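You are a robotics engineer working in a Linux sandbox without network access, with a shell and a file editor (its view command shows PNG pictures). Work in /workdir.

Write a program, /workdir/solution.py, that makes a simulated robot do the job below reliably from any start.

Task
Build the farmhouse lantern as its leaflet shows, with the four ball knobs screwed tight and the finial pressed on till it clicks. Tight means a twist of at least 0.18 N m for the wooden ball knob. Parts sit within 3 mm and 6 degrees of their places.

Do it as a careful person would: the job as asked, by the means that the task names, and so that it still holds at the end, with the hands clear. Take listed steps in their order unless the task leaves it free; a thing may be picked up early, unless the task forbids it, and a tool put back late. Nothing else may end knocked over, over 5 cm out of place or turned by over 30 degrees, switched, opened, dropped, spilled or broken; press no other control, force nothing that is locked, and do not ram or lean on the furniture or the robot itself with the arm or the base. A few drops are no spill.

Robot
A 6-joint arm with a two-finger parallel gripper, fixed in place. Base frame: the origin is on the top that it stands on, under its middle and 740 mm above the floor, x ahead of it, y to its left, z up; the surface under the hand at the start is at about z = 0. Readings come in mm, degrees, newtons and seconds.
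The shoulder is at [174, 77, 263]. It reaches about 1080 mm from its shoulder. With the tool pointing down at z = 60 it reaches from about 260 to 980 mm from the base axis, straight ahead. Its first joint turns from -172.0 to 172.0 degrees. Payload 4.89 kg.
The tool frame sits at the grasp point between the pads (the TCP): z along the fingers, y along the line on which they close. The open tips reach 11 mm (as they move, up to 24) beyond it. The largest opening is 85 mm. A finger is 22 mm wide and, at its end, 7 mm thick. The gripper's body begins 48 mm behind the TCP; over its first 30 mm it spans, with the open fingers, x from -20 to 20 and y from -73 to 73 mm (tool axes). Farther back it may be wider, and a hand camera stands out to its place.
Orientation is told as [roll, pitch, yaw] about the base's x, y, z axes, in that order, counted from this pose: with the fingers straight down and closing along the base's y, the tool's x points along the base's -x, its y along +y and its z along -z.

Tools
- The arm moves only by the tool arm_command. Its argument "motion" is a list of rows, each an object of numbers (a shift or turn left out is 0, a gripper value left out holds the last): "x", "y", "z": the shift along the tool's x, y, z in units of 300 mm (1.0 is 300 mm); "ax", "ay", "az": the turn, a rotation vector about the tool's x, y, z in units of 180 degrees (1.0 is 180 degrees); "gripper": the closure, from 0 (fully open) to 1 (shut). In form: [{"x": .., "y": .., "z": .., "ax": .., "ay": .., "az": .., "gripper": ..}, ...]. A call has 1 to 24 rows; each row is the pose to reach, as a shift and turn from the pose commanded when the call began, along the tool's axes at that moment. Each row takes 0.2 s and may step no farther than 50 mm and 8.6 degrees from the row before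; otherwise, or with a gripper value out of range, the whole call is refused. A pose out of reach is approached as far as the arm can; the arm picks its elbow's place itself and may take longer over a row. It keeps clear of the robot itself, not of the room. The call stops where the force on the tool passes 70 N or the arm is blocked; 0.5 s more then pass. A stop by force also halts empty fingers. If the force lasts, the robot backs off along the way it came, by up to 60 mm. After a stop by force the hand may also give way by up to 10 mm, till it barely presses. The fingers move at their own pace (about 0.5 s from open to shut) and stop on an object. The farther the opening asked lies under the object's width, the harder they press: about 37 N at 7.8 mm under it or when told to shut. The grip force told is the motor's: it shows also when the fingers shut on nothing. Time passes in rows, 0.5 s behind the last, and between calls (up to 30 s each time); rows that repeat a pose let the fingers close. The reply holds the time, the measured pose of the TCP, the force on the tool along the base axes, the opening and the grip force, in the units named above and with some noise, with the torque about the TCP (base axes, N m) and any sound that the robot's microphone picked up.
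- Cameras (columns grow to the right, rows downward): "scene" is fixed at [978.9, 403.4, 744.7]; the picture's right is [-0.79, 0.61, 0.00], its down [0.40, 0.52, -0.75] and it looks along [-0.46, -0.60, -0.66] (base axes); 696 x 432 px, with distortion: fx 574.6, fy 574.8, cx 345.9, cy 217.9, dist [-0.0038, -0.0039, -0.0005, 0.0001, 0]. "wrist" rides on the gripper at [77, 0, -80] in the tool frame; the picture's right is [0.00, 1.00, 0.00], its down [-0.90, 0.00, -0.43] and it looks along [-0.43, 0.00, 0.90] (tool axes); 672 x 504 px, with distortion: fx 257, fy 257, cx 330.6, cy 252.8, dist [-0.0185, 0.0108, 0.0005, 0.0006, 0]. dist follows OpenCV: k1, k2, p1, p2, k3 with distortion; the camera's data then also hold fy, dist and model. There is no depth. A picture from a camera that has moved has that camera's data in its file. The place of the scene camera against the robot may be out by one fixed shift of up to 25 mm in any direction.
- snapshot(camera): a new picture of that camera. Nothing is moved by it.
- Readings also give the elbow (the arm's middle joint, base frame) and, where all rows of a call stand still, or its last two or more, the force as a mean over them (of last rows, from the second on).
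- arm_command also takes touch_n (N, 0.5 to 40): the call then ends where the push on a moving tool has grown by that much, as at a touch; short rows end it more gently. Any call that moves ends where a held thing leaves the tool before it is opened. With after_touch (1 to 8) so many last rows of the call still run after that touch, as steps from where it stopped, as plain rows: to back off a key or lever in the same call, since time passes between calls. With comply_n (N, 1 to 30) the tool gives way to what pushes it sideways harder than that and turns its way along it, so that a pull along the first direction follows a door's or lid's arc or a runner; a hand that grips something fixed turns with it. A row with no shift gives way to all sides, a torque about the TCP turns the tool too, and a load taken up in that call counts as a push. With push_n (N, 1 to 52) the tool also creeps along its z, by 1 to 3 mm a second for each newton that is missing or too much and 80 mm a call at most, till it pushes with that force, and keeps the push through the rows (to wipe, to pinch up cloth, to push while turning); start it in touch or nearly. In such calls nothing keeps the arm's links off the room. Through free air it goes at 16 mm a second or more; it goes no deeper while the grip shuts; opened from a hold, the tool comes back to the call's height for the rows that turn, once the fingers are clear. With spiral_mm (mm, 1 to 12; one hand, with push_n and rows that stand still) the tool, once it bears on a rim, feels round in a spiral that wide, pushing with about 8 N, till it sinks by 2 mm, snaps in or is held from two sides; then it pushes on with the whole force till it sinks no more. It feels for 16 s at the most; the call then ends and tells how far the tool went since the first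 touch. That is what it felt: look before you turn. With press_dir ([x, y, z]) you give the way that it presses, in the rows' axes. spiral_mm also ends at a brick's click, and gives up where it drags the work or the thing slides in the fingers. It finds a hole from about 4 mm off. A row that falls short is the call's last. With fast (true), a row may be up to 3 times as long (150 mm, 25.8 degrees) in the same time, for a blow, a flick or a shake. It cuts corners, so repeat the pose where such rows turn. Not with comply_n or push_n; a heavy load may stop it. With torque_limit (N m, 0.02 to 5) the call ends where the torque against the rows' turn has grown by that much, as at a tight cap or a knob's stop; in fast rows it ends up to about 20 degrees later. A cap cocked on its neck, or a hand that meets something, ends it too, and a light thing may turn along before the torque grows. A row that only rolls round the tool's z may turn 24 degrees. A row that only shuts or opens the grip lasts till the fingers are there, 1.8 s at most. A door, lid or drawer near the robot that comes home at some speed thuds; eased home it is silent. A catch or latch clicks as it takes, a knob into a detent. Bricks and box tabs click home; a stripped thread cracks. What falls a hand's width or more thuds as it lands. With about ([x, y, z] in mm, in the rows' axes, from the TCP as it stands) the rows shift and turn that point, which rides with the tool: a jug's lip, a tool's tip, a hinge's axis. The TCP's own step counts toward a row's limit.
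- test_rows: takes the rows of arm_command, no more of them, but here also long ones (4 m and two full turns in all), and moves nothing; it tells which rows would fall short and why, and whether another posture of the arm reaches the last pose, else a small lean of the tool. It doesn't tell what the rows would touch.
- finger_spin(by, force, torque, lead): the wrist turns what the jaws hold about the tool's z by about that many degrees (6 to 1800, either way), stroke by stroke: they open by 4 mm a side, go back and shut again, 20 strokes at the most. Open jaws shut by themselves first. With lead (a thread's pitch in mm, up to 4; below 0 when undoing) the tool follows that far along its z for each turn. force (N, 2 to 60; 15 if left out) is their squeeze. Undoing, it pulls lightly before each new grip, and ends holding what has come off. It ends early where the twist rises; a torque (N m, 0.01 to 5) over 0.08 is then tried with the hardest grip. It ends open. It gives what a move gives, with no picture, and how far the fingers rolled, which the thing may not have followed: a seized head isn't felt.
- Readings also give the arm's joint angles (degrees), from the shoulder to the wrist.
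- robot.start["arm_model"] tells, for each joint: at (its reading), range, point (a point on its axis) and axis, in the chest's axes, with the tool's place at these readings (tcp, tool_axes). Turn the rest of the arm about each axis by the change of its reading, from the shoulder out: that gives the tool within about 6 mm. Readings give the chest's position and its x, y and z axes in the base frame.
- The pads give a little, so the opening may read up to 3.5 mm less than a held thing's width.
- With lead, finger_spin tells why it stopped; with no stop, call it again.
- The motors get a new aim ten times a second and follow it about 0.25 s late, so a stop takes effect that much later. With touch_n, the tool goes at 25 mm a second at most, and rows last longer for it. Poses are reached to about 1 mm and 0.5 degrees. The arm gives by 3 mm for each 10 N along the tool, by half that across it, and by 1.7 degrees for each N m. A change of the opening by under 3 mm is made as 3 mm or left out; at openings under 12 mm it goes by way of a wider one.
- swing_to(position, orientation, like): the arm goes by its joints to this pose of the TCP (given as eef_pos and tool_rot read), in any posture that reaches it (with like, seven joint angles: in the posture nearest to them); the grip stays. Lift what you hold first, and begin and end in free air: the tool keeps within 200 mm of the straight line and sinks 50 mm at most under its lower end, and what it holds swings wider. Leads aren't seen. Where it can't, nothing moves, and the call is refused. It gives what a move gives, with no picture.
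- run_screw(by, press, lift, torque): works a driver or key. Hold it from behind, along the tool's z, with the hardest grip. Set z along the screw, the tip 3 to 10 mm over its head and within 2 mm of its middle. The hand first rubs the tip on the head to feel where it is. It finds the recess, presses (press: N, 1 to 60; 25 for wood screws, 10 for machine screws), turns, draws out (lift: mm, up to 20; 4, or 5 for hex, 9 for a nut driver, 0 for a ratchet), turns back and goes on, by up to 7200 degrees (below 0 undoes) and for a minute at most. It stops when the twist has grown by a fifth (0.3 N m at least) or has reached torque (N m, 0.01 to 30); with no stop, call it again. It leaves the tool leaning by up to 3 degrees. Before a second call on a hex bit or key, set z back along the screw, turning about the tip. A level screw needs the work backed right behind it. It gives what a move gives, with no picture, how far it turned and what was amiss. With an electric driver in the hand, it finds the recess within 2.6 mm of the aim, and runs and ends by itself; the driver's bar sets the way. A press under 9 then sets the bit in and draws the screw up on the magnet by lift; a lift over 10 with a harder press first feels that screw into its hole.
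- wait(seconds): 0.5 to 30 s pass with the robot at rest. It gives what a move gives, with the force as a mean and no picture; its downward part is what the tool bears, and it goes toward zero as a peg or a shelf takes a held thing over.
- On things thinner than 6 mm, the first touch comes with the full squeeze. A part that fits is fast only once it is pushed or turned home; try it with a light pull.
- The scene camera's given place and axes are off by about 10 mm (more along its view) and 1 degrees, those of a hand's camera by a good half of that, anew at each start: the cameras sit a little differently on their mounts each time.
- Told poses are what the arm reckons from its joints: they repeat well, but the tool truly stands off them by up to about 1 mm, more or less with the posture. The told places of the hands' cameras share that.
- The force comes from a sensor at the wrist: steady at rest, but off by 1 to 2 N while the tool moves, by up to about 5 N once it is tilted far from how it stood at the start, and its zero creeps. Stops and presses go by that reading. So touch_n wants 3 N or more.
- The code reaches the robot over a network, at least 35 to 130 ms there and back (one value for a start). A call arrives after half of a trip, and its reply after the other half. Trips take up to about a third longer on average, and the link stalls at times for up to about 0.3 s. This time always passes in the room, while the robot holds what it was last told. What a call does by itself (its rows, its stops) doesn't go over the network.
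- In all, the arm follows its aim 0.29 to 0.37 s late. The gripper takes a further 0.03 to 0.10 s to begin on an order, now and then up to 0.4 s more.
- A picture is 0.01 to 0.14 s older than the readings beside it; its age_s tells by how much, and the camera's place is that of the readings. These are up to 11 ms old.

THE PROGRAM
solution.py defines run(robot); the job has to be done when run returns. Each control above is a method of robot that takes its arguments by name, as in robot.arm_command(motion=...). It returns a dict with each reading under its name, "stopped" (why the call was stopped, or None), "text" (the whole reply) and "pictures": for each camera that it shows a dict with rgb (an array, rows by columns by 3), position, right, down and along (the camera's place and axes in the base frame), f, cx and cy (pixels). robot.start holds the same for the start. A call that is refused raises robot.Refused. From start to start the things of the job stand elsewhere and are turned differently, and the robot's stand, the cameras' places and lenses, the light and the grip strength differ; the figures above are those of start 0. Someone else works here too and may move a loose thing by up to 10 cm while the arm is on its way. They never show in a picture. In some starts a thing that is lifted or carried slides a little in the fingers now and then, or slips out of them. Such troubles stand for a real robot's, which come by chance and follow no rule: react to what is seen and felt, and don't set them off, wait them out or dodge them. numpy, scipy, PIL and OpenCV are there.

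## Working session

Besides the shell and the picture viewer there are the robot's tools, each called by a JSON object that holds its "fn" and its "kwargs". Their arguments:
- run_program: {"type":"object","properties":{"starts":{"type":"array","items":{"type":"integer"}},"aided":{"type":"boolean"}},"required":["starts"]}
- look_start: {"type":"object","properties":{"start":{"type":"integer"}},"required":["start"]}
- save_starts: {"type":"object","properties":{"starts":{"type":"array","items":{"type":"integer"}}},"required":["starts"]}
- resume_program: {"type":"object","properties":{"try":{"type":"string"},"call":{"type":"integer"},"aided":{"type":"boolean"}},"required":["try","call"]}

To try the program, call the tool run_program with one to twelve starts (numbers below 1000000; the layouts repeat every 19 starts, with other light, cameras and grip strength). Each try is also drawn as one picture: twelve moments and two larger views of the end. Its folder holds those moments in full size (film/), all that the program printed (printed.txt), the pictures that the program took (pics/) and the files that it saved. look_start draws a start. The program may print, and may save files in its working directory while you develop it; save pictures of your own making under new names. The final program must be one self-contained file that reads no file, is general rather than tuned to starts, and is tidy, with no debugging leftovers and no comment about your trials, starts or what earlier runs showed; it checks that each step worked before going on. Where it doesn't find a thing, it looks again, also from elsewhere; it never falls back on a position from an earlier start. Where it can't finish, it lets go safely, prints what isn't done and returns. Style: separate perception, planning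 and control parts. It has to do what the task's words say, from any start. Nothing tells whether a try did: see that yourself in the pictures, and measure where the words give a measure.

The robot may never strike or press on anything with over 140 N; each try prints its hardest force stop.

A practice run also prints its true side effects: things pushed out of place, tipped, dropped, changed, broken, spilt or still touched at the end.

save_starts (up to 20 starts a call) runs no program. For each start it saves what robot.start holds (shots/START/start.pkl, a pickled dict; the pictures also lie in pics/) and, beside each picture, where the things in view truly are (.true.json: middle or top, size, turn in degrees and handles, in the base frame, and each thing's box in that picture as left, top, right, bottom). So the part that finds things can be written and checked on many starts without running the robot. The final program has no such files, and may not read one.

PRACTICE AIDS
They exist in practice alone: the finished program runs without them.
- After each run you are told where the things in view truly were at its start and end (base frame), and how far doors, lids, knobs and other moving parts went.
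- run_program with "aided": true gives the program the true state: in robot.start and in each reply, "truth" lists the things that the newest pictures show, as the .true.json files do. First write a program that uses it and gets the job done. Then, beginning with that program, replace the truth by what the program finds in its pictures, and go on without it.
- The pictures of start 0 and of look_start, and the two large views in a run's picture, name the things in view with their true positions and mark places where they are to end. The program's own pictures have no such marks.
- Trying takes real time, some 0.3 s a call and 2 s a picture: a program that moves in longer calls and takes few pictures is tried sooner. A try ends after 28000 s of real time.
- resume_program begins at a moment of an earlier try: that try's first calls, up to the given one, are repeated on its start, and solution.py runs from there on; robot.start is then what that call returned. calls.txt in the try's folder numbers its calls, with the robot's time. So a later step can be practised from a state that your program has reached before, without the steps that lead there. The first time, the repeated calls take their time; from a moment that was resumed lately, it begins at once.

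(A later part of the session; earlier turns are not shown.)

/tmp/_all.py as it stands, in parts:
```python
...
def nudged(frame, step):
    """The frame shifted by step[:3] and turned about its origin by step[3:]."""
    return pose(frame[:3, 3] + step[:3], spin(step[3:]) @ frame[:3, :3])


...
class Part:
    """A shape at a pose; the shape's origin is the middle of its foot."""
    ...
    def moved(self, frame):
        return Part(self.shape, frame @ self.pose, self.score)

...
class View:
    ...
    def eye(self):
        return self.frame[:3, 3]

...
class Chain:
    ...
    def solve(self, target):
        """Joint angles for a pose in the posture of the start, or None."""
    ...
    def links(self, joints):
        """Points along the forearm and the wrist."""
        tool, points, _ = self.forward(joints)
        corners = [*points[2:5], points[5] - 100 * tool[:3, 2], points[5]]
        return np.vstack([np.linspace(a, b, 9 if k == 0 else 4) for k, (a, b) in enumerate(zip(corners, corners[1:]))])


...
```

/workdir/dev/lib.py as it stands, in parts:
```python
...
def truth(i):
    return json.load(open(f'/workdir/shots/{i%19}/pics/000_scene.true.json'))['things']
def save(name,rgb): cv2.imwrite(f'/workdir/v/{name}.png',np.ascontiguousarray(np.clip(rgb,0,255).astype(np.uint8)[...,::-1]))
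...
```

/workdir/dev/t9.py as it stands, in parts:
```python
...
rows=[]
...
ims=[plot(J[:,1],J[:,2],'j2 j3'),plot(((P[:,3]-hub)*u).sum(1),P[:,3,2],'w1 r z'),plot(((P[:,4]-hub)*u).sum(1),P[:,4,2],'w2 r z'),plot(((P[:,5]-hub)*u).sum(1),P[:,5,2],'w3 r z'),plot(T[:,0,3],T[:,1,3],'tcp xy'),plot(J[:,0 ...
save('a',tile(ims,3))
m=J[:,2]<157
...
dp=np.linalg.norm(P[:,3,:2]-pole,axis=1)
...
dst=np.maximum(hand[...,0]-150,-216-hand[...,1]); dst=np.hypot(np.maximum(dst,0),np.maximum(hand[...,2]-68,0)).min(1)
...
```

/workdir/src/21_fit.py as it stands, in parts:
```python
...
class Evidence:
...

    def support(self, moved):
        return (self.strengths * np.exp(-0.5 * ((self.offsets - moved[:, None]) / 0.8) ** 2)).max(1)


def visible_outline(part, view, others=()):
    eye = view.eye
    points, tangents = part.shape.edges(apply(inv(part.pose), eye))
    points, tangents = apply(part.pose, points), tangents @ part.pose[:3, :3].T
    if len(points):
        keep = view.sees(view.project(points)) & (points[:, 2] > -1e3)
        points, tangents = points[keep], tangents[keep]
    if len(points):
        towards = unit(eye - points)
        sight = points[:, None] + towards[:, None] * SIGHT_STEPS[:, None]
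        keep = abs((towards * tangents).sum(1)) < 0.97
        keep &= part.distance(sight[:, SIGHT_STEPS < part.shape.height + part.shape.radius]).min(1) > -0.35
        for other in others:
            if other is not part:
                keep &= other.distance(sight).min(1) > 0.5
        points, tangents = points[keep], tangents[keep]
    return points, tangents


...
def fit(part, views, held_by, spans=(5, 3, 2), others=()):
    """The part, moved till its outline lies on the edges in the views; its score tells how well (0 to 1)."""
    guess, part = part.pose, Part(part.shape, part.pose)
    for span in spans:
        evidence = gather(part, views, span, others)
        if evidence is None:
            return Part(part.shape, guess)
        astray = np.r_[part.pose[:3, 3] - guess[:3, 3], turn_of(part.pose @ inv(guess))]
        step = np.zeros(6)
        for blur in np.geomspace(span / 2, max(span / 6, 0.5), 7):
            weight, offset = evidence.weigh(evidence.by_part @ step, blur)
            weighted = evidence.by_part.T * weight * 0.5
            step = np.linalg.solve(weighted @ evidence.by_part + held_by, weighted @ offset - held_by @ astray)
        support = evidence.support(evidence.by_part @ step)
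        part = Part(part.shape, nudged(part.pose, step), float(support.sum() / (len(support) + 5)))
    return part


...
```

View /workdir/v/a.png

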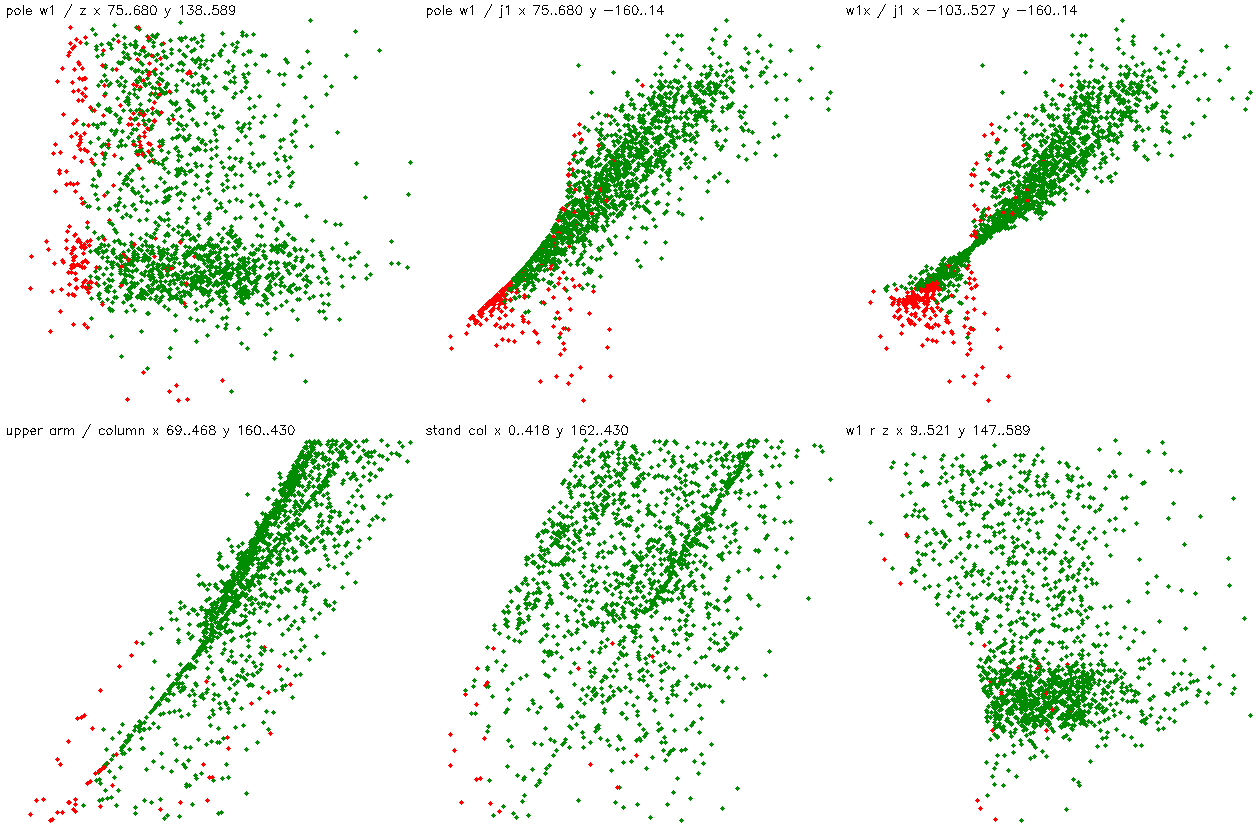

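```bash
cd /workdir && export OMP_NUM_THREADS=1 OPENBLAS_NUM_THREADS=1 && cat >> dev/t9.py <<'EOF'
print('====')
dsh=np.linalg.norm(hand-P[:,1][:,None],axis=2).min(1)
dw=np.linalg.norm(P[:,3]-(60,0,150),axis=1)
for a,b,c,d in [(156.5,178,150,150),(157,175,150,160),(157,175,140,170),(157.5,172,145,165)]:
    ok=(J[:,2]<a)&(dp>b)&(dsh>c)&(dw>d)&(P[:,2,0]>-120)&(dst>35)
    print(a,b,c,d,'false ok',(ok&bad0).sum(),'false bad',(~ok&~bad0&(P[:,2,0]>-120)).sum())
for k in np.flatnonzero(ok&bad0)[:60]: print(J[k].round(),T[k,:3,3].round(),T[k,:3,2].round(2),rows[k][4],'pole %.0f sh %.0f st %.0f dw %.0f'%(dp[k],dsh[k],dst[k],dw[k]))
for i in range(19):
    t=truth(i); print(i,[(x['name'].split()[-1],np.round(x.get('middle',x.get('top'))[:2]).astype(int).tolist(),round(x.get('turn',x.get('turned',0)))) for x in t if 'base' in x['name'] or np.hypot(x.get('middle',x.get('top'))[0]-60,x.get('middle',x.get('top'))[1])<325])
EOF
python dev/t9.py | sed -n '/====/,$p'; python -c "
import json;print(json.load(open('/workdir/shots/0/pics/000_scene.true.json'))['things'][3])"
```

```text
====
156.5 178 150 150 false ok 24 false bad 154
157 175 150 160 false ok 22 false bad 134
157 175 140 170 false ok 26 false bad 124
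157.5 172 145 165 false ok 28 false bad 104
[-64.  56. 150. 248.  93.  89.] [ 347. -319.   32.] [ 0.24 -0.61 -0.75] 81.0 pole 297 sh 258 st 178 dw 178
[-109.   24.  139.  163.   90.  -85.] [  60. -412.   34.] [ 0.  0. -1.] 11.0 pole 181 sh 390 st 196 dw 316
[-110.   24.  139.  156.   72.  -59.] [ 132. -405.   36.] [ 0.33  0.01 -0.94] 26.0 pole 174 sh 382 st 189 dw 312
[-97.  -5. 154. 126. 117.  85.] [  66. -173.  113.] [-0.4   0.4  -0.82] 12.0 pole 202 sh 227 st 45 dw 259
[-113.   12.  127.   92.   99.  -60.] [  57. -253.  146.] [ 0.14  0.74 -0.66] 100.0 pole 194 sh 265 st 86 dw 413
[-114.   17.  134.  133.   80.  -50.] [  84. -381.   69.] [ 0.29  0.21 -0.94] 95.0 pole 172 sh 382 st 165 dw 363
[-80.   9. 145. 140. 108.  94.] [ 167. -262.   81.] [-0.34  0.17 -0.92] 4.0 pole 275 sh 316 st 48 dw 296
[-115.   27.  121.  115.   79.  -28.] [  71. -395.   56.] [ 0.39  0.41 -0.82] 64.0 pole 223 sh 410 st 179 dw 429
[-129.  -43.  154.  126.   84. -108.] [  36. -280.  223.] [-0.08 -0.26 -0.96] 215.0 pole 190 sh 215 st 168 dw 291
[-122.  -47.  140.  106.   93.   42.] [  39. -263.  323.] [-0.17 -0.17 -0.97] 199.0 pole 191 sh 243 st 259 dw 393
[-110.   18.  102.   72.   95.  -23.] [  39. -374.  236.] [ 0.17  0.73 -0.66] 44.0 pole 304 sh 360 st 230 dw 570
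[-126.  -36.  155.  107.   96.   84.] [  64. -178.  163.] [ 0.03  0.24 -0.97] 182.0 pole 175 sh 163 st 95 dw 286
[-129.  -49.  156.  107.   90. -125.] [  68. -204.  186.] [ 0.  0. -1.] 200.0 pole 209 sh 156 st 118 dw 284
[-91.  13. 154. 121.  87. -96.] [205. -85.  56.] [ 0.06  0.72 -0.7 ] 50.0 pole 220 sh 207 st 55 dw 237
[ -98.   24.  141.  134.  121. -107.] [  33. -255.   44.] [-0.44  0.51 -0.74] 10.0 pole 221 sh 342 st 39 dw 303
[-101.   27.  156.  178.  117.  -84.] [  37. -258.   28.] [-0.43  0.15 -0.89] 29.0 pole 190 sh 275 st 42 dw 202
[-111.   22.  136.  158.   90.   89.] [  42. -425.   53.] [ 0.  0. -1.] 53.0 pole 181 sh 404 st 209 dw 337
[-133.  -45.  147.  102.   90. -119.] [  31. -226.  239.] [ 0.  0. -1.] 230.0 pole 178 sh 186 st 172 dw 342
[-123.  -48.  137.   90.   90.   -3.] [  75. -223.  311.] [ 0.  0. -1.] 175.0 pole 192 sh 185 st 243 dw 410
[-109.   26.  125.  102.   96.  -98.] [  77. -282.   71.] [ 0.16  0.74 -0.65] 9.0 pole 232 sh 324 st 66 dw 407
[-86.  16. 157. 138.  88. -18.] [212. -93.  28.] [ 0.    0.58 -0.81] 14.0 pole 232 sh 222 st 62 dw 210
[ -64.    7.  149.  134.  115. -118.] [ 185. -180.   84.] [-0.53  0.13 -0.84] 21.0 pole 314 sh 277 st 38 dw 273
[-73. -58. 154. 104.  88. -27.] [ 245. -113.  226.] [ 0.08 -0.13 -0.99] 9.0 pole 258 sh 156 st 184 dw 302
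[-119.  -33.  153.  120.   90.   93.] [  76. -248.  182.] [ 0.  0. -1.] 144.0 pole 173 sh 210 st 118 dw 295
[-125.  -46.  153.  109.   89. -103.] [  75. -222.  202.] [-0.   -0.03 -1.  ] 177.0 pole 200 sh 174 st 134 dw 298
[-84. -52. 156. 104.  90. -26.] [ 209. -129.  187.] [ 0.  0. -1.] 22.0 pole 246 sh 147 st 133 dw 283
[-129.  -54.  141.   88.   90.   75.] [  69. -200.  288.] [ 0.  0. -1.] 208.0 pole 214 sh 151 st 220 dw 383
[-124.  -46.  148.  102.   90.  -31.] [  72. -221.  234.] [ 0.  0. -1.] 179.0 pole 193 sh 177 st 166 dw 334
{'name': 'lantern rail', 'centre': [273.0, -157.0, 16.0], 'size': [128.0, 24.0, 14.0], 'yaw': -178.0, 'tilt': 0, 'foot_top_z': [9.0, 23.0], 'box': [427, 194, 481, 231]}Traceback (most recent call last):
  File "/workdir/dev/t9.py", line 56, in <module>
    t=truth(i); print(i,[(x['name'].split()[-1],np.round(x.get('middle',x.get('top'))[:2]).astype(int).tolist(),round(x.get('turn',x.get('turned',0)))) for x in t if 'base' in x['name'] or np.hypot(x.get('middle',x.get('top'))[0]-60,x.get('middle',x.get('top'))[1])<325])
                                                         ~~~~~~~~~~~~~~~~~~~~~~~~~~~~^^^^
TypeError: 'NoneType' object is not subscriptable
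```

```bash
cd /workdir && export OMP_NUM_THREADS=1 OPENBLAS_NUM_THREADS=1 && cat > dev/t9b.py <<'EOF'
exec(open('/workdir/dev/t9.py').read().split("print('====')")[0].replace('print(','(').replace("save('a'","('a'"))
L=np.array([ch.links(j) for j in J]); dl=np.linalg.norm(L[...,:2]-pole,axis=2).min(1)
dsh=np.linalg.norm(hand-P[:,1][:,None],axis=2).min(1)
dw=np.linalg.norm(P[:,3]-(60,0,150),axis=1)
for a,b,c,d in [(157,160,150,180),(157,163,150,180),(157,166,150,180),(157,169,150,180)]:
    ok=(J[:,2]<a)&(dl>b)&(dsh>c)&(dw>d)&(P[:,2,0]>-120)&(dst>35)
    print(a,b,c,d,'false ok',(ok&bad0).sum(),'false bad',(~ok&~bad0&(P[:,2,0]>-120)).sum())
ok=(J[:,2]<157)&(dl>163)&(dsh>150)&(dw>180)&(P[:,2,0]>-120)&(dst>35)
for k in np.flatnonzero(ok&bad0)[:60]: print(J[k].round(),T[k,:3,3].round(),T[k,:3,2].round(2),rows[k][4],'pole %.0f sh %.0f st %.0f dw %.0f'%(dl[k],dsh[k],dst[k],dw[k]))
fb=~ok&~bad0&(P[:,2,0]>-120);print([(fb&c).sum() for c in (J[:,2]>=157,dl<=163,dsh<=150,dw<=180,dst<=35)])
for i in range(19):
    t=truth(i); print(i,[(x['name'].split()[-1],np.round(x['centre'][:2]).astype(int).tolist(),round(x['yaw'])) for x in t if 'base' in x['name'] or np.hypot(x['centre'][0]-60,x['centre'][1])<290 or x['centre'][0]<140])
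EOF
python dev/t9b.py
```

```text
157 160 150 180 false ok 41 false bad 122
157 163 150 180 false ok 32 false bad 128
157 166 150 180 false ok 23 false bad 134
157 169 150 180 false ok 18 false bad 141
[-108.    9.  147.  174.   84.   32.] [  91. -426.  128.] [ 0.01 -0.33 -0.95] 23.0 pole 165 sh 335 st 218 dw 287
[-133.  -41.  149.  108.   90.  -19.] [  26. -235.  222.] [ 0.  0. -1.] 236.0 pole 169 sh 196 st 155 dw 328
[-107.   22.  152.  174.   90.   61.] [  99. -328.   24.] [ 0.  0. -1.] 16.0 pole 168 sh 302 st 112 dw 233
[-97.  -5. 154. 126. 117.  85.] [  66. -173.  113.] [-0.4   0.4  -0.82] 12.0 pole 202 sh 227 st 45 dw 259
[-108.    8.  151.  149.   81.   15.] [ 141. -300.   67.] [ 0.19  0.11 -0.98] 25.0 pole 164 sh 288 st 84 dw 262
[-121.  -38.  141.  106.   98.   71.] [  27. -251.  274.] [-0.15  0.02 -0.99] 186.0 pole 163 sh 235 st 209 dw 376
[-80.   9. 145. 140. 108.  94.] [ 167. -262.   81.] [-0.34  0.17 -0.92] 4.0 pole 242 sh 316 st 48 dw 296
[-129.  -43.  154.  126.   84. -108.] [  36. -280.  223.] [-0.08 -0.26 -0.96] 215.0 pole 190 sh 215 st 168 dw 291
[-122.  -47.  140.  106.   93.   42.] [  39. -263.  323.] [-0.17 -0.17 -0.97] 199.0 pole 191 sh 243 st 259 dw 393
[-109.   12.  152.  164.   90.    6.] [  93. -321.   61.] [ 0.  0. -1.] 35.0 pole 163 sh 294 st 105 dw 247
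[-126.  -36.  155.  107.   96.   84.] [  64. -178.  163.] [ 0.03  0.24 -0.97] 182.0 pole 175 sh 163 st 95 dw 286
[-129.  -49.  156.  107.   90. -125.] [  68. -204.  186.] [ 0.  0. -1.] 200.0 pole 209 sh 156 st 118 dw 284
[-91.  13. 154. 121.  87. -96.] [205. -85.  56.] [ 0.06  0.72 -0.7 ] 50.0 pole 217 sh 207 st 55 dw 237
[-125.  -35.  152.  117.   90. -142.] [  51. -245.  191.] [ 0.  0. -1.] 186.0 pole 167 sh 206 st 126 dw 302
[ -98.   24.  141.  134.  121. -107.] [  33. -255.   44.] [-0.44  0.51 -0.74] 10.0 pole 197 sh 342 st 39 dw 303
[-101.   27.  156.  178.  117.  -84.] [  37. -258.   28.] [-0.43  0.15 -0.89] 29.0 pole 190 sh 275 st 42 dw 202
[-109.   17.  156.  174.   90.  -66.] [  97. -300.   37.] [ 0.  0. -1.] 44.0 pole 164 sh 271 st 84 dw 214
[-133.  -45.  147.  102.   90. -119.] [  31. -226.  239.] [ 0.  0. -1.] 230.0 pole 178 sh 186 st 172 dw 342
[-108.   21.  154.  175.   90.   68.] [ 101. -313.   27.] [ 0.  0. -1.] 22.0 pole 167 sh 286 st 97 dw 220
[-123.  -48.  137.   90.   90.   -3.] [  75. -223.  311.] [ 0.  0. -1.] 175.0 pole 192 sh 185 st 243 dw 410
[ -64.    7.  149.  134.  115. -118.] [ 185. -180.   84.] [-0.53  0.13 -0.84] 21.0 pole 263 sh 277 st 38 dw 273
[-73. -58. 154. 104.  88. -27.] [ 245. -113.  226.] [ 0.08 -0.13 -0.99] 9.0 pole 258 sh 156 st 184 dw 302
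[-107.    2.  148.  150.   90.   52.] [  93. -339.  107.] [ 0.  0. -1.] 24.0 pole 167 sh 314 st 129 dw 292
[-119.  -33.  153.  120.   90.   93.] [  76. -248.  182.] [ 0.  0. -1.] 144.0 pole 173 sh 210 st 118 dw 295
[-125.  -46.  153.  109.   89. -103.] [  75. -222.  202.] [-0.   -0.03 -1.  ] 177.0 pole 200 sh 174 st 134 dw 298
[-107.   22.  148.  167.   92.  106.] [  89. -337.   25.] [-0.02  0.06 -1.  ] 6.0 pole 169 sh 328 st 121 dw 259
[-108.  -13.  132.  119.   90. -131.] [  82. -372.  243.] [ 0.  0. -1.] 26.0 pole 166 sh 348 st 234 dw 416
[-129.  -54.  141.   88.   90.   75.] [  69. -200.  288.] [ 0.  0. -1.] 208.0 pole 214 sh 151 st 220 dw 383
[-108.   21.  150.  171.   90.  -62.] [  89. -338.   30.] [ 0.  0. -1.] 25.0 pole 163 sh 312 st 122 dw 244
[-108.  -23.  126.  103.   90.    0.] [  87. -344.  326.] [ 0.  0. -1.] 41.0 pole 164 sh 324 st 288 dw 471
[-118.  -36.  142.  106.   90.  -30.] [  75. -262.  256.] [ 0.  0. -1.] 140.0 pole 164 sh 226 st 194 dw 370
[-124.  -46.  148.  102.   90.  -31.] [  72. -221.  234.] [ 0.  0. -1.] 179.0 pole 193 sh 177 st 166 dw 334
[np.int64(98), np.int64(8), np.int64(15), np.int64(3), np.int64(6)]
0 [('base', [479, -76], 58), ('rail', [273, -157], -178), ('rail', [78, -277], -153), ('roof', [106, -432], 109)]
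1 [('base', [429, -255], -180), ('rail', [244, -170], -178), ('roof', [63, -365], 53)]
2 [('base', [418, -205], -70), ('rail', [245, -170], -178), ('roof', [27, -400], 83)]
3 [('base', [456, -186], -93), ('rail', [274, -113], -4), ('rail', [263, -195], -143), ('spindle', [137, -299], 129), ('roof', [52, -421], -157)]
4 [('base', [437, -246], -180), ('rail', [286, -122], 39), ('rail', [97, -318], -16), ('roof', [84, -439], 90)]
5 [('base', [429, -255], -180), ('rail', [261, -116], 18), ('roof', [-13, -360], 113)]
6 [('base', [494, -127], -9), ('roof', [109, -385], 87)]
7 [('base', [419, -163], -175), ('rail', [245, -170], -178), ('roof', [56, -348], -147)]
8 [('base', [434, -116], -74), ('rail', [252, -132], 77), ('roof', [23, -363], -4)]
9 [('base', [430, -255], 180), ('rail', [245, -170], -178), ('spindle', [106, -448], 67), ('roof', [-9, -362], -12)]
10 [('base', [429, -254], -180), ('rail', [318, -105], 136), ('roof', [51, -356], -50)]
11 [('base', [380, -250], -179), ('rail', [268, -83], 128), ('rail', [173, -118], -91), ('spindle', [100, -515], -1), ('roof', [43, -330], -178)]
12 [('base', [423, -101], 121), ('rail', [244, -170], -178), ('roof', [47, -345], -140)]
13 [('base', [444, -186], 11), ('rail', [244, -170], -178), ('roof', [49, -415], 76)]
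14 [('base', [367, -249], 73), ('rail', [218, -136], -87), ('rail', [194, -227], -179), ('spindle', [103, -269], -179), ('roof', [-46, -379], 123)]
15 [('base', [431, -89], 88), ('rail', [243, -127], -87), ('spindle', [56, -429], 16), ('roof', [85, -333], -178)]
16 [('base', [430, -255], 180), ('rail', [245, -170], -178), ('rail', [291, -115], 179), ('roof', [60, -396], 164)]
17 [('base', [484, -142], 113), ('rail', [294, -170], -178), ('roof', [69, -342], -165)]
18 [('base', [429, -255], -180), ('rail', [265, -107], 86), ('roof', [51, -396], 18)]
```

```bash
cd /workdir
export OMP_NUM_THREADS=1 OPENBLAS_NUM_THREADS=1; cat dev/t4.py; python - <<'EOF'
import re
s=open('/workdir/src/21_fit.py').read()
s=s.replace('''    def support(self, moved):
        return (self.strengths * np.exp(-0.5 * ((self.offsets - moved[:, None]) / 0.8) ** 2)).max(1)
''','''    def score(self, moved):
        """The share of the outline that lies on edges, averaged with that share for its worst level direction."""
        support = (self.strengths * np.exp(-0.5 * ((self.offsets - moved[:, None]) / 0.8) ** 2)).max(1)
        shifts = self.by_part[:, :2]
        shares = np.linalg.eigvals(np.linalg.solve(shifts.T @ shifts + 1e-6 * np.eye(2), shifts.T * support @ shifts))
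        return float((support.mean() + shares.real.min()) / 2 * len(support) / (len(support) + 5))
''')
s=s.replace('''        support = evidence.support(evidence.by_part @ step)
        part = Part(part.shape, nudged(part.pose, step), float(support.sum() / (len(support) + 5)))
''','''        part = Part(part.shape, nudged(part.pose, step), evidence.score(evidence.by_part @ step))
''')
s=s.replace(" & (points[:, 2] > -1e3)","")
open('/workdir/src/21_fit.py','w').write(s)
EOF
rm -f dev/found*.pkl; (python dev/t4.py 0 1 2 3 4 5 6 7 8 9 > /tmp/a.txt 2>&1 & python dev/t4.py 10 11 12 13 14 15 16 17 18 > /tmp/b.txt 2>&1; wait); cat /tmp/a.txt /tmp/b.txt | cut -c1-330
```

```text
exec(open('/workdir/dev/lib.py').read())
names={'slate lantern base':BASE,'candle cup':CUP,'flameless candle':CANDLE,'lantern rail':RAIL,'white spindle':SPINDLE,'lantern roof':ROOF}
lo,hi=(-150,-600),(1020,110)
for i in map(int,sys.argv[1:]):
    cam,V,sp=survey(i)
    t0=time.time()
    balance_colours(cam,V,lo,hi)
    F,C=find_parts(V,lo,hi,KIT)
    print('==',i,len(F),'%.1fs'%(time.time()-t0),{s.name:KIT[s]-sum(p.shape is s for p in F) for s in KIT if KIT[s]!=sum(p.shape is s for p in F)})
    errs=[]
    for t in truth(i):
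        s=names.get(t['name'])
        if s is None: continue
        d=min((p.middle-t['centre'] for p in F if p.shape is s),key=np.linalg.norm,default=np.full(3,99.))
        errs.append(d)
        if np.linalg.norm(d)>3: print('  off',s.name,t['centre'],t['tilt'],d)
    print('  err mean',np.mean(errs,0),'sd',np.std(errs,0),'minscore',{s.name:round(min([p.score for p in F if p.shape is s],default=0),2) for s in KIT})
    for p in F:
        if p.shape in(KNOB,FINIAL): print('    ',p.shape.name,p.middle.round(0),p.axis,'%.2f'%p.score,np.array(p.dbg))
    rej=[p for p in C if not any(np.linalg.norm((p.middle-q.middle)[:2])<20 and p.shape is q.shape for q in F)]
    print('  best false',[(p.shape.name,p.middle.round(0).tolist(),round(p.score,2)) for p in sorted(rej,key=lambda p:-p.score)[:3]])
== 0 21 27.2s {}
  err mean [-0.01 -0.51 -0.51] sd [0.37 0.27 0.28] minscore {'base': 0.78, 'roof': 0.76, 'rail': 0.78, 'candle': 0.72, 'cup': 0.76, 'spindle': 0.68, 'finial': 0.76, 'knob': 0.55}
     finial [ 837. -396.   21.] [-0.34 -0.94  0.01] 0.76 [ 0.54 90.    0.92]
     knob [ 731. -424.   23.] [-0.01  0.06  1.  ] 0.61 [0.62 0.   0.85]
     knob [ 613. -209.   22.] [ 0.   -0.03  1.  ] 0.58 [0.56 0.   0.88]
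     knob [ 858. -440.   24.] [-0.02 -0.    1.  ] 0.57 [0.42 0.   0.93]
     knob [ 745. -214.   23.] [-0.    0.01  1.  ] 0.55 [0.62 0.   0.89]
  best false [('spindle', [498.0, -490.0, 9.0], 0.39), ('finial', [991.0, -180.0, 18.0], 0.35), ('rail', [609.0, -324.0, 16.0], 0.32)]
== 1 21 27.0s {}
  off rail [762.0, -121.0, 15.0] 7 [ 0.93  0.35 -4.89]
  err mean [ 0.68 -0.07 -0.45] sd [0.3  0.36 1.23] minscore {'base': 0.73, 'roof': 0.72, 'rail': 0.59, 'candle': 0.65, 'cup': 0.66, 'spindle': 0.57, 'finial': 0.63, 'knob': 0.36}
     finial [ 900. -156.   11.] [-0.63  0.78 -0.  ] 0.63 [ 0.46 90.    0.93]
     knob [ 780. -363.   24.] [-0.04  0.07  1.  ] 0.61 [0.66 0.   0.93]
     knob [ 705. -228.   22.] [-0.04  0.04  1.  ] 0.49 [0.53 0.   0.84]
     knob [605. -55.  15.] [-0.1   0.06  0.99] 0.39 [0.29 0.   0.99]
     knob [ 735. -502.    8.] [-0.11  0.01  0.99] 0.36 [0.31 0.   0.87]
  best false [('finial', [480.0, -496.0, 16.0], 0.35), ('spindle', [508.0, -503.0, 12.0], 0.34), ('finial', [990.0, -179.0, 19.0], 0.33)]
== 2 21 24.4s {}
  err mean [ 0.11 -0.75 -0.55] sd [0.32 0.26 0.64] minscore {'base': 0.65, 'roof': 0.65, 'rail': 0.75, 'candle': 0.61, 'cup': 0.56, 'spindle': 0.55, 'finial': 0.54, 'knob': 0.35}
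     knob [ 811. -192.   23.] [ 0. -0.  1.] 0.59 [0.62 0.   0.92]
     finial [ 852. -181.   20.] [1.   0.07 0.02] 0.54 [ 0.47 90.    0.99]
     knob [ 755. -437.   24.] [0.02 0.03 1.  ] 0.48 [0.55 0.   0.87]
     knob [ 742. -139.   23.] [0.02 0.   1.  ] 0.47 [0.43 0.   0.97]
     knob [ 837. -453.   23.] [-0.02 -0.02  1.  ] 0.35 [0.44 0.   0.96]
  best false [('spindle', [457.0, -500.0, 13.0], 0.3), ('spindle', [996.0, -172.0, 20.0], 0.29), ('spindle', [289.0, -542.0, 40.0], 0.28)]
== 3 21 24.6s {}
  err mean [-0.18 -0.56 -0.37] sd [0.25 0.36 0.37] minscore {'base': 0.74, 'roof': 0.76, 'rail': 0.79, 'candle': 0.67, 'cup': 0.71, 'spindle': 0.6, 'finial': 0.66, 'knob': 0.54}
     finial [ 778. -499.   10.] [-1. -0. -0.] 0.66 [ 0.57 90.    0.99]
     knob [ 821. -261.   22.] [-0.07  0.02  1.  ] 0.61 [0.61 0.   0.94]
     knob [ 667. -196.   23.] [ 0.02 -0.01  1.  ] 0.60 [0.54 0.   0.88]
     knob [ 799. -362.   23.] [-0.08  0.16  0.98] 0.58 [0.65 0.   0.91]
     knob [ 744. -153.   23.] [-0.01 -0.    1.  ] 0.54 [0.57 0.   0.9 ]
  best false [('spindle', [511.0, -505.0, 13.0], 0.38), ('finial', [482.0, -498.0, 17.0], 0.37), ('finial', [990.0, -179.0, 17.0], 0.33)]
== 4 21 25.3s {}
  err mean [ 0.18 -0.36 -0.28] sd [0.33 0.36 0.28] minscore {'base': 0.79, 'roof': 0.76, 'rail': 0.82, 'candle': 0.7, 'cup': 0.73, 'spindle': 0.69, 'finial': 0.66, 'knob': 0.47}
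     knob [ 826. -432.   23.] [-0.02  0.04  1.  ] 0.67 [0.68 0.   0.95]
     finial [ 908. -246.   11.] [-0.69 -0.72  0.02] 0.66 [ 0.51 90.    0.96]
     knob [578. -61.  14.] [-0.04 -0.02  1.  ] 0.49 [0.29 0.   0.99]
     knob [681. -16.  13.] [ 0.02 -0.02  1.  ] 0.48 [0.32 0.   0.93]
     knob [ 892. -277.   15.] [0.13 0.09 0.99] 0.47 [0.31 0.   0.99]
  best false [('finial', [991.0, -181.0, 17.0], 0.37), ('finial', [511.0, -496.0, 21.0], 0.37), ('spindle', [535.0, -504.0, 16.0], 0.33)]
== 5 21 23.9s {}
  err mean [ 0.19 -0.5  -0.78] sd [0.24 0.35 0.4 ] minscore {'base': 0.76, 'roof': 0.74, 'rail': 0.76, 'candle': 0.68, 'cup': 0.66, 'spindle': 0.6, 'finial': 0.75, 'knob': 0.39}
     finial [ 829. -417.   21.] [-0.92 -0.39  0.05] 0.75 [ 0.56 90.    1.  ]
     knob [ 834. -158.   22.] [-0.08 -0.04  1.  ] 0.59 [0.5  0.   0.92]
     knob [ 787. -352.   23.] [-0.04  0.14  0.99] 0.57 [0.59 0.   0.91]
     knob [ 782. -198.   22.] [-0.04 -0.05  1.  ] 0.50 [0.43 0.   0.86]
     knob [ 858. -313.   21.] [-0.12  0.    0.99] 0.39 [0.35 0.   0.99]
  best false [('finial', [989.0, -181.0, 18.0], 0.33), ('finial', [1003.0, -112.0, 15.0], 0.33), ('spindle', [476.0, -507.0, 10.0], 0.32)]
== 6 21 25.0s {}
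  err mean [ 0.29  0.31 -0.51] sd [0.17 0.39 0.37] minscore {'base': 0.81, 'roof': 0.78, 'rail': 0.86, 'candle': 0.67, 'cup': 0.73, 'spindle': 0.68, 'finial': 0.65, 'knob': 0.53}
     knob [ 832. -311.   23.] [-0.03  0.03  1.  ] 0.70 [0.57 0.   0.95]
     knob [ 847. -405.   23.] [-0.03  0.03  1.  ] 0.67 [0.68 0.   0.94]
     finial [ 930. -167.   11.] [ 0.59 -0.8   0.01] 0.65 [ 0.44 90.    0.95]
     knob [ 802. -148.   24.] [-0.05  0.02  1.  ] 0.64 [0.59 0.   0.98]
     knob [ 895. -233.   23.] [ 0.01 -0.04  1.  ] 0.53 [0.36 0.   0.99]
  best false [('spindle', [650.0, -506.0, 10.0], 0.37), ('finial', [762.0, -507.0, 29.0], 0.33), ('spindle', [683.0, -503.0, 14.0], 0.31)]
== 7 21 26.8s {}
  err mean [ 0.3  -0.25 -0.78] sd [0.36 0.17 0.29] minscore {'base': 0.77, 'roof': 0.74, 'rail': 0.86, 'candle': 0.68, 'cup': 0.71, 'spindle': 0.62, 'finial': 0.76, 'knob': 0.47}
     finial [ 754. -337.   20.] [-0.61 -0.79  0.04] 0.76 [ 0.52 90.    1.  ]
     knob [ 834. -197.   22.] [-0.02 -0.    1.  ] 0.61 [0.58 0.   0.94]
     knob [ 711. -267.   22.] [0.03 0.   1.  ] 0.58 [0.57 0.   0.82]
     knob [ 813. -465.   23.] [-0.05 -0.02  1.  ] 0.48 [0.42 0.   0.97]
     knob [563.   7.  14.] [-0.04  0.01  1.  ] 0.47 [0.31 0.   0.88]
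  best false [('finial', [482.0, -494.0, 17.0], 0.38), ('spindle', [503.0, -501.0, 16.0], 0.36), ('rail', [283.0, -227.0, 16.0], 0.36)]
== 8 21 26.6s {}
  off base [434.0, -116.0, 95.0] 4 [-0.11 -2.93 -2.6 ]
  err mean [-0.42 -0.56 -0.34] sd [0.18 0.63 0.67] minscore {'base': 0.5, 'roof': 0.76, 'rail': 0.82, 'candle': 0.71, 'cup': 0.72, 'spindle': 0.61, 'finial': 0.84, 'knob': 0.45}
     finial [ 756. -265.   20.] [-0.97 -0.26  0.03] 0.84 [ 0.59 90.    0.97]
     knob [ 623. -170.   23.] [-0.02 -0.04  1.  ] 0.66 [0.55 0.   0.88]
     knob [ 656. -236.   22.] [ 0.08 -0.05  1.  ] 0.62 [0.61 0.   0.83]
     knob [ 833. -451.   23.] [ 0. -0.  1.] 0.57 [0.47 0.   0.97]
     knob [ 853. -156.   22.] [-0.04 -0.03  1.  ] 0.45 [0.33 0.   0.97]
  best false [('spindle', [537.0, -502.0, 12.0], 0.42), ('finial', [507.0, -496.0, 18.0], 0.35), ('finial', [992.0, -177.0, 19.0], 0.33)]
== 9 21 26.6s {}
  err mean [ 0.76 -0.07 -0.95] sd [0.51 0.56 0.47] minscore {'base': 0.7, 'roof': 0.69, 'rail': 0.78, 'candle': 0.66, 'cup': 0.65, 'spindle': 0.61, 'finial': 0.78, 'knob': 0.41}
     finial [ 747. -352.   19.] [-0.81  0.59  0.  ] 0.78 [ 0.52 90.    0.97]
     knob [ 763. -163.   24.] [-0.01  0.06  1.  ] 0.60 [0.5  0.   0.91]
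     knob [ 818. -253.   22.] [-0.11 -0.02  0.99] 0.59 [0.44 0.   0.84]
     knob [ 796. -438.   23.] [0.   0.07 1.  ] 0.52 [0.58 0.   0.95]
     knob [582. -77.  15.] [ 0.01 -0.04  1.  ] 0.41 [0.23 0.   1.  ]
  best false [('finial', [991.0, -179.0, 18.0], 0.33), ('spindle', [492.0, -512.0, 13.0], 0.32), ('finial', [471.0, -503.0, 17.0], 0.31)]
== 10 21 27.1s {}
  err mean [-0.56 -0.51  0.58] sd [0.2  0.42 0.27] minscore {'base': 0.72, 'roof': 0.69, 'rail': 0.77, 'candle': 0.65, 'cup': 0.65, 'spindle': 0.57, 'finial': 0.75, 'knob': 0.34}
     finial [ 737. -261.   21.] [ 0.96 -0.28  0.03] 0.75 [ 0.56 90.    0.97]
     knob [ 780. -425.   24.] [0.01 0.02 1.  ] 0.58 [0.63 0.   0.96]
     knob [ 838. -247.   23.] [-0.09  0.04  1.  ] 0.54 [0.47 0.   0.95]
     knob [608. -72.  16.] [-0.09 -0.06  0.99] 0.36 [0.21 0.   1.  ]
     knob [705. -37.  14.] [-0.01  0.03  1.  ] 0.34 [0.29 0.   0.98]
  best false [('finial', [990.0, -180.0, 17.0], 0.33), ('rail', [287.0, -226.0, 16.0], 0.32), ('finial', [494.0, -503.0, 19.0], 0.32)]
== 11 21 26.3s {}
  err mean [ 0.22 -1.11 -0.82] sd [0.45 0.4  0.44] minscore {'base': 0.73, 'roof': 0.75, 'rail': 0.77, 'candle': 0.7, 'cup': 0.67, 'spindle': 0.63, 'finial': 0.67, 'knob': 0.46}
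     finial [ 690. -440.   20.] [-0.27 -0.96  0.01] 0.67 [ 0.61 90.    0.98]
     knob [ 794. -188.   22.] [-0.05 -0.    1.  ] 0.53 [0.41 0.   0.87]
     knob [ 761. -490.   14.] [ 0.08 -1.   -0.01] 0.51 [ 0.29 90.    0.86]
     knob [ 807. -390.   24.] [-0.04  0.04  1.  ] 0.51 [0.52 0.   0.99]
     knob [ 580. -107.   18.] [-0.04  0.01  1.  ] 0.46 [0.31 0.   0.98]
  best false [('finial', [100.0, -535.0, 13.0], 0.5), ('finial', [101.0, -549.0, 17.0], 0.41), ('rail', [158.0, -466.0, 16.0], 0.36)]
== 12 21 24.9s {}
  err mean [-0.84 -0.82 -0.06] sd [0.42 0.35 0.26] minscore {'base': 0.79, 'roof': 0.78, 'rail': 0.86, 'candle': 0.71, 'cup': 0.73, 'spindle': 0.66, 'finial': 0.74, 'knob': 0.41}
     finial [ 922. -187.   10.] [-0.41  0.91 -0.  ] 0.74 [ 0.5  90.    0.97]
     knob [ 809. -412.   24.] [-0.01  0.05  1.  ] 0.65 [0.66 0.   0.94]
     knob [ 817. -295.   23.] [-0.08  0.05  1.  ] 0.65 [0.51 0.   0.86]
     knob [ 744. -104.   14.] [-0.01  1.   -0.03] 0.59 [ 0.27 90.    0.95]
     knob [ 804. -111.   12.] [-0.05 -1.   -0.03] 0.41 [ 0.27 90.    1.  ]
  best false [('spindle', [486.0, -507.0, 11.0], 0.37), ('finial', [990.0, -181.0, 18.0], 0.34), ('rail', [214.0, -285.0, 16.0], 0.33)]
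== 13 21 24.3s {}
  err mean [-0.7  -0.48 -0.18] sd [0.19 0.39 0.35] minscore {'base': 0.72, 'roof': 0.72, 'rail': 0.82, 'candle': 0.7, 'cup': 0.69, 'spindle': 0.63, 'finial': 0.76, 'knob': 0.4}
     finial [ 710. -458.   20.] [-0.56  0.83  0.03] 0.76 [ 0.55 90.    0.97]
     knob [ 779. -220.   23.] [-0.04 -0.06  1.  ] 0.58 [0.59 0.   0.93]
     knob [ 851. -155.   23.] [-0.01  0.01  1.  ] 0.48 [0.32 0.   0.94]
     knob [578. -14.  15.] [-0.11  0.07  0.99] 0.41 [0.25 0.   0.94]
     knob [ 797. -458.   22.] [0.05 0.03 1.  ] 0.40 [0.42 0.   0.97]
  best false [('finial', [479.0, -494.0, 17.0], 0.35), ('finial', [989.0, -180.0, 17.0], 0.35), ('spindle', [504.0, -501.0, 15.0], 0.33)]
== 14 21 25.2s {}
  err mean [-0.12 -1.49 -0.96] sd [0.72 0.28 0.55] minscore {'base': 0.72, 'roof': 0.73, 'rail': 0.77, 'candle': 0.67, 'cup': 0.65, 'spindle': 0.59, 'finial': 0.76, 'knob': 0.41}
     finial [ 683. -296.   20.] [-0.93  0.35  0.02] 0.76 [ 0.54 90.    1.  ]
     knob [ 771. -369.   23.] [-0.04  0.1   0.99] 0.59 [0.68 0.   0.97]
     knob [ 713. -243.   22.] [0.01 0.04 1.  ] 0.53 [0.62 0.   0.89]
     knob [527.   4.  14.] [-0.08  0.03  1.  ] 0.41 [0.28 0.   0.97]
     knob [ 823. -216.   17.] [-0.02 -0.01  1.  ] 0.41 [0.28 0.   0.99]
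  best false [('spindle', [457.0, -504.0, 13.0], 0.35), ('knob', [998.0, -304.0, 31.0], 0.34), ('finial', [942.0, -177.0, 20.0], 0.31)]
== 15 20 23.7s {'knob': 1}
  off base [431.0, -89.0, 94.0] 4 [ 0.3  -1.27 -2.89]
  err mean [ 0.45 -0.72 -1.2 ] sd [0.75 0.56 0.72] minscore {'base': 0.5, 'roof': 0.65, 'rail': 0.69, 'candle': 0.63, 'cup': 0.58, 'spindle': 0.55, 'finial': 0.71, 'knob': 0.5}
     finial [ 847. -424.   20.] [-0.67  0.74 -0.  ] 0.71 [ 0.63 90.    1.  ]
     knob [ 734. -353.   23.] [-0.02  0.08  1.  ] 0.60 [0.65 0.   0.94]
     knob [ 835. -203.   21.] [-0.16 -0.02  0.99] 0.53 [0.57 0.   0.91]
     knob [ 732. -212.   21.] [-0.02  0.03  1.  ] 0.50 [0.51 0.   0.84]
  best false [('spindle', [498.0, -514.0, 12.0], 0.33), ('rail', [220.0, -289.0, 14.0], 0.31), ('rail', [218.0, -346.0, 14.0], 0.31)]
== 16 21 25.5s {}
  off rail [758.0, -114.0, 14.0] 6 [ 0.02  0.06 -5.04]
  err mean [-0.33  0.13 -0.24] sd [0.18 0.18 1.29] minscore {'base': 0.76, 'roof': 0.71, 'rail': 0.6, 'candle': 0.66, 'cup': 0.69, 'spindle': 0.63, 'finial': 0.75, 'knob': 0.4}
     finial [ 794. -409.   20.] [0.99 0.11 0.03] 0.75 [ 0.56 90.    0.98]
     knob [ 702. -387.   23.] [0.03 0.07 1.  ] 0.60 [0.62 0.   0.92]
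     knob [ 752. -229.   22.] [-0.01 -0.04  1.  ] 0.50 [0.52 0.   0.86]
     knob [ 675. -497.   15.] [-0.07 -1.    0.  ] 0.50 [ 0.3  90.    0.95]
     knob [597. -30.  15.] [-0.08  0.01  1.  ] 0.40 [0.3  0.   0.96]
  best false [('spindle', [509.0, -503.0, 13.0], 0.39), ('finial', [480.0, -494.0, 17.0], 0.36), ('rail', [286.0, -284.0, 16.0], 0.34)]
== 17 21 26.5s {}
  off rail [305.0, -429.0, 16.0] 0 [1.05 2.1  2.22]
  err mean [0.11 1.41 1.47] sd [0.68 0.33 0.61] minscore {'base': 0.65, 'roof': 0.67, 'rail': 0.71, 'candle': 0.55, 'cup': 0.54, 'spindle': 0.43, 'finial': 0.7, 'knob': 0.31}
     finial [ 746. -395.   23.] [-0.41  0.91  0.02] 0.70 [ 0.54 90.    0.98]
     knob [ 815. -423.   26.] [ 0.02 -0.02  1.  ] 0.49 [0.45 0.   0.84]
     knob [ 784. -199.   25.] [-0.07 -0.07  0.99] 0.40 [0.39 0.   0.7 ]
     knob [760. -32.  18.] [-0.08 -0.07  0.99] 0.34 [0.19 0.   0.96]
     knob [ 931. -377.   16.] [ 0.03 -0.02  1.  ] 0.31 [0.22 0.   0.85]
  best false [('spindle', [544.0, -507.0, 13.0], 0.34), ('rail', [265.0, -282.0, 16.0], 0.29), ('rail', [341.0, -407.0, 17.0], 0.27)]
== 18 21 26.8s {}
  err mean [-0.14  0.1  -0.28] sd [0.2  0.34 0.26] minscore {'base': 0.83, 'roof': 0.8, 'rail': 0.82, 'candle': 0.71, 'cup': 0.75, 'spindle': 0.66, 'finial': 0.79, 'knob': 0.34}
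     finial [ 836. -325.   20.] [-0.08 -1.    0.02] 0.79 [ 0.58 90.    1.  ]
     knob [ 810. -165.   23.] [-0.02  0.02  1.  ] 0.64 [0.56 0.   0.94]
     knob [ 795. -242.   22.] [-0.05 -0.02  1.  ] 0.61 [0.4 0.  0.8]
     knob [ 856. -369.   23.] [-0.02  0.03  1.  ] 0.57 [0.47 0.   0.97]
     knob [ 883. -164.    6.] [-0.02  0.07  1.  ] 0.34 [0.18 0.   0.82]
  best false [('spindle', [558.0, -512.0, 13.0], 0.4), ('spindle', [342.0, -596.0, 18.0], 0.36), ('finial', [987.0, -180.0, 19.0], 0.34)]
```

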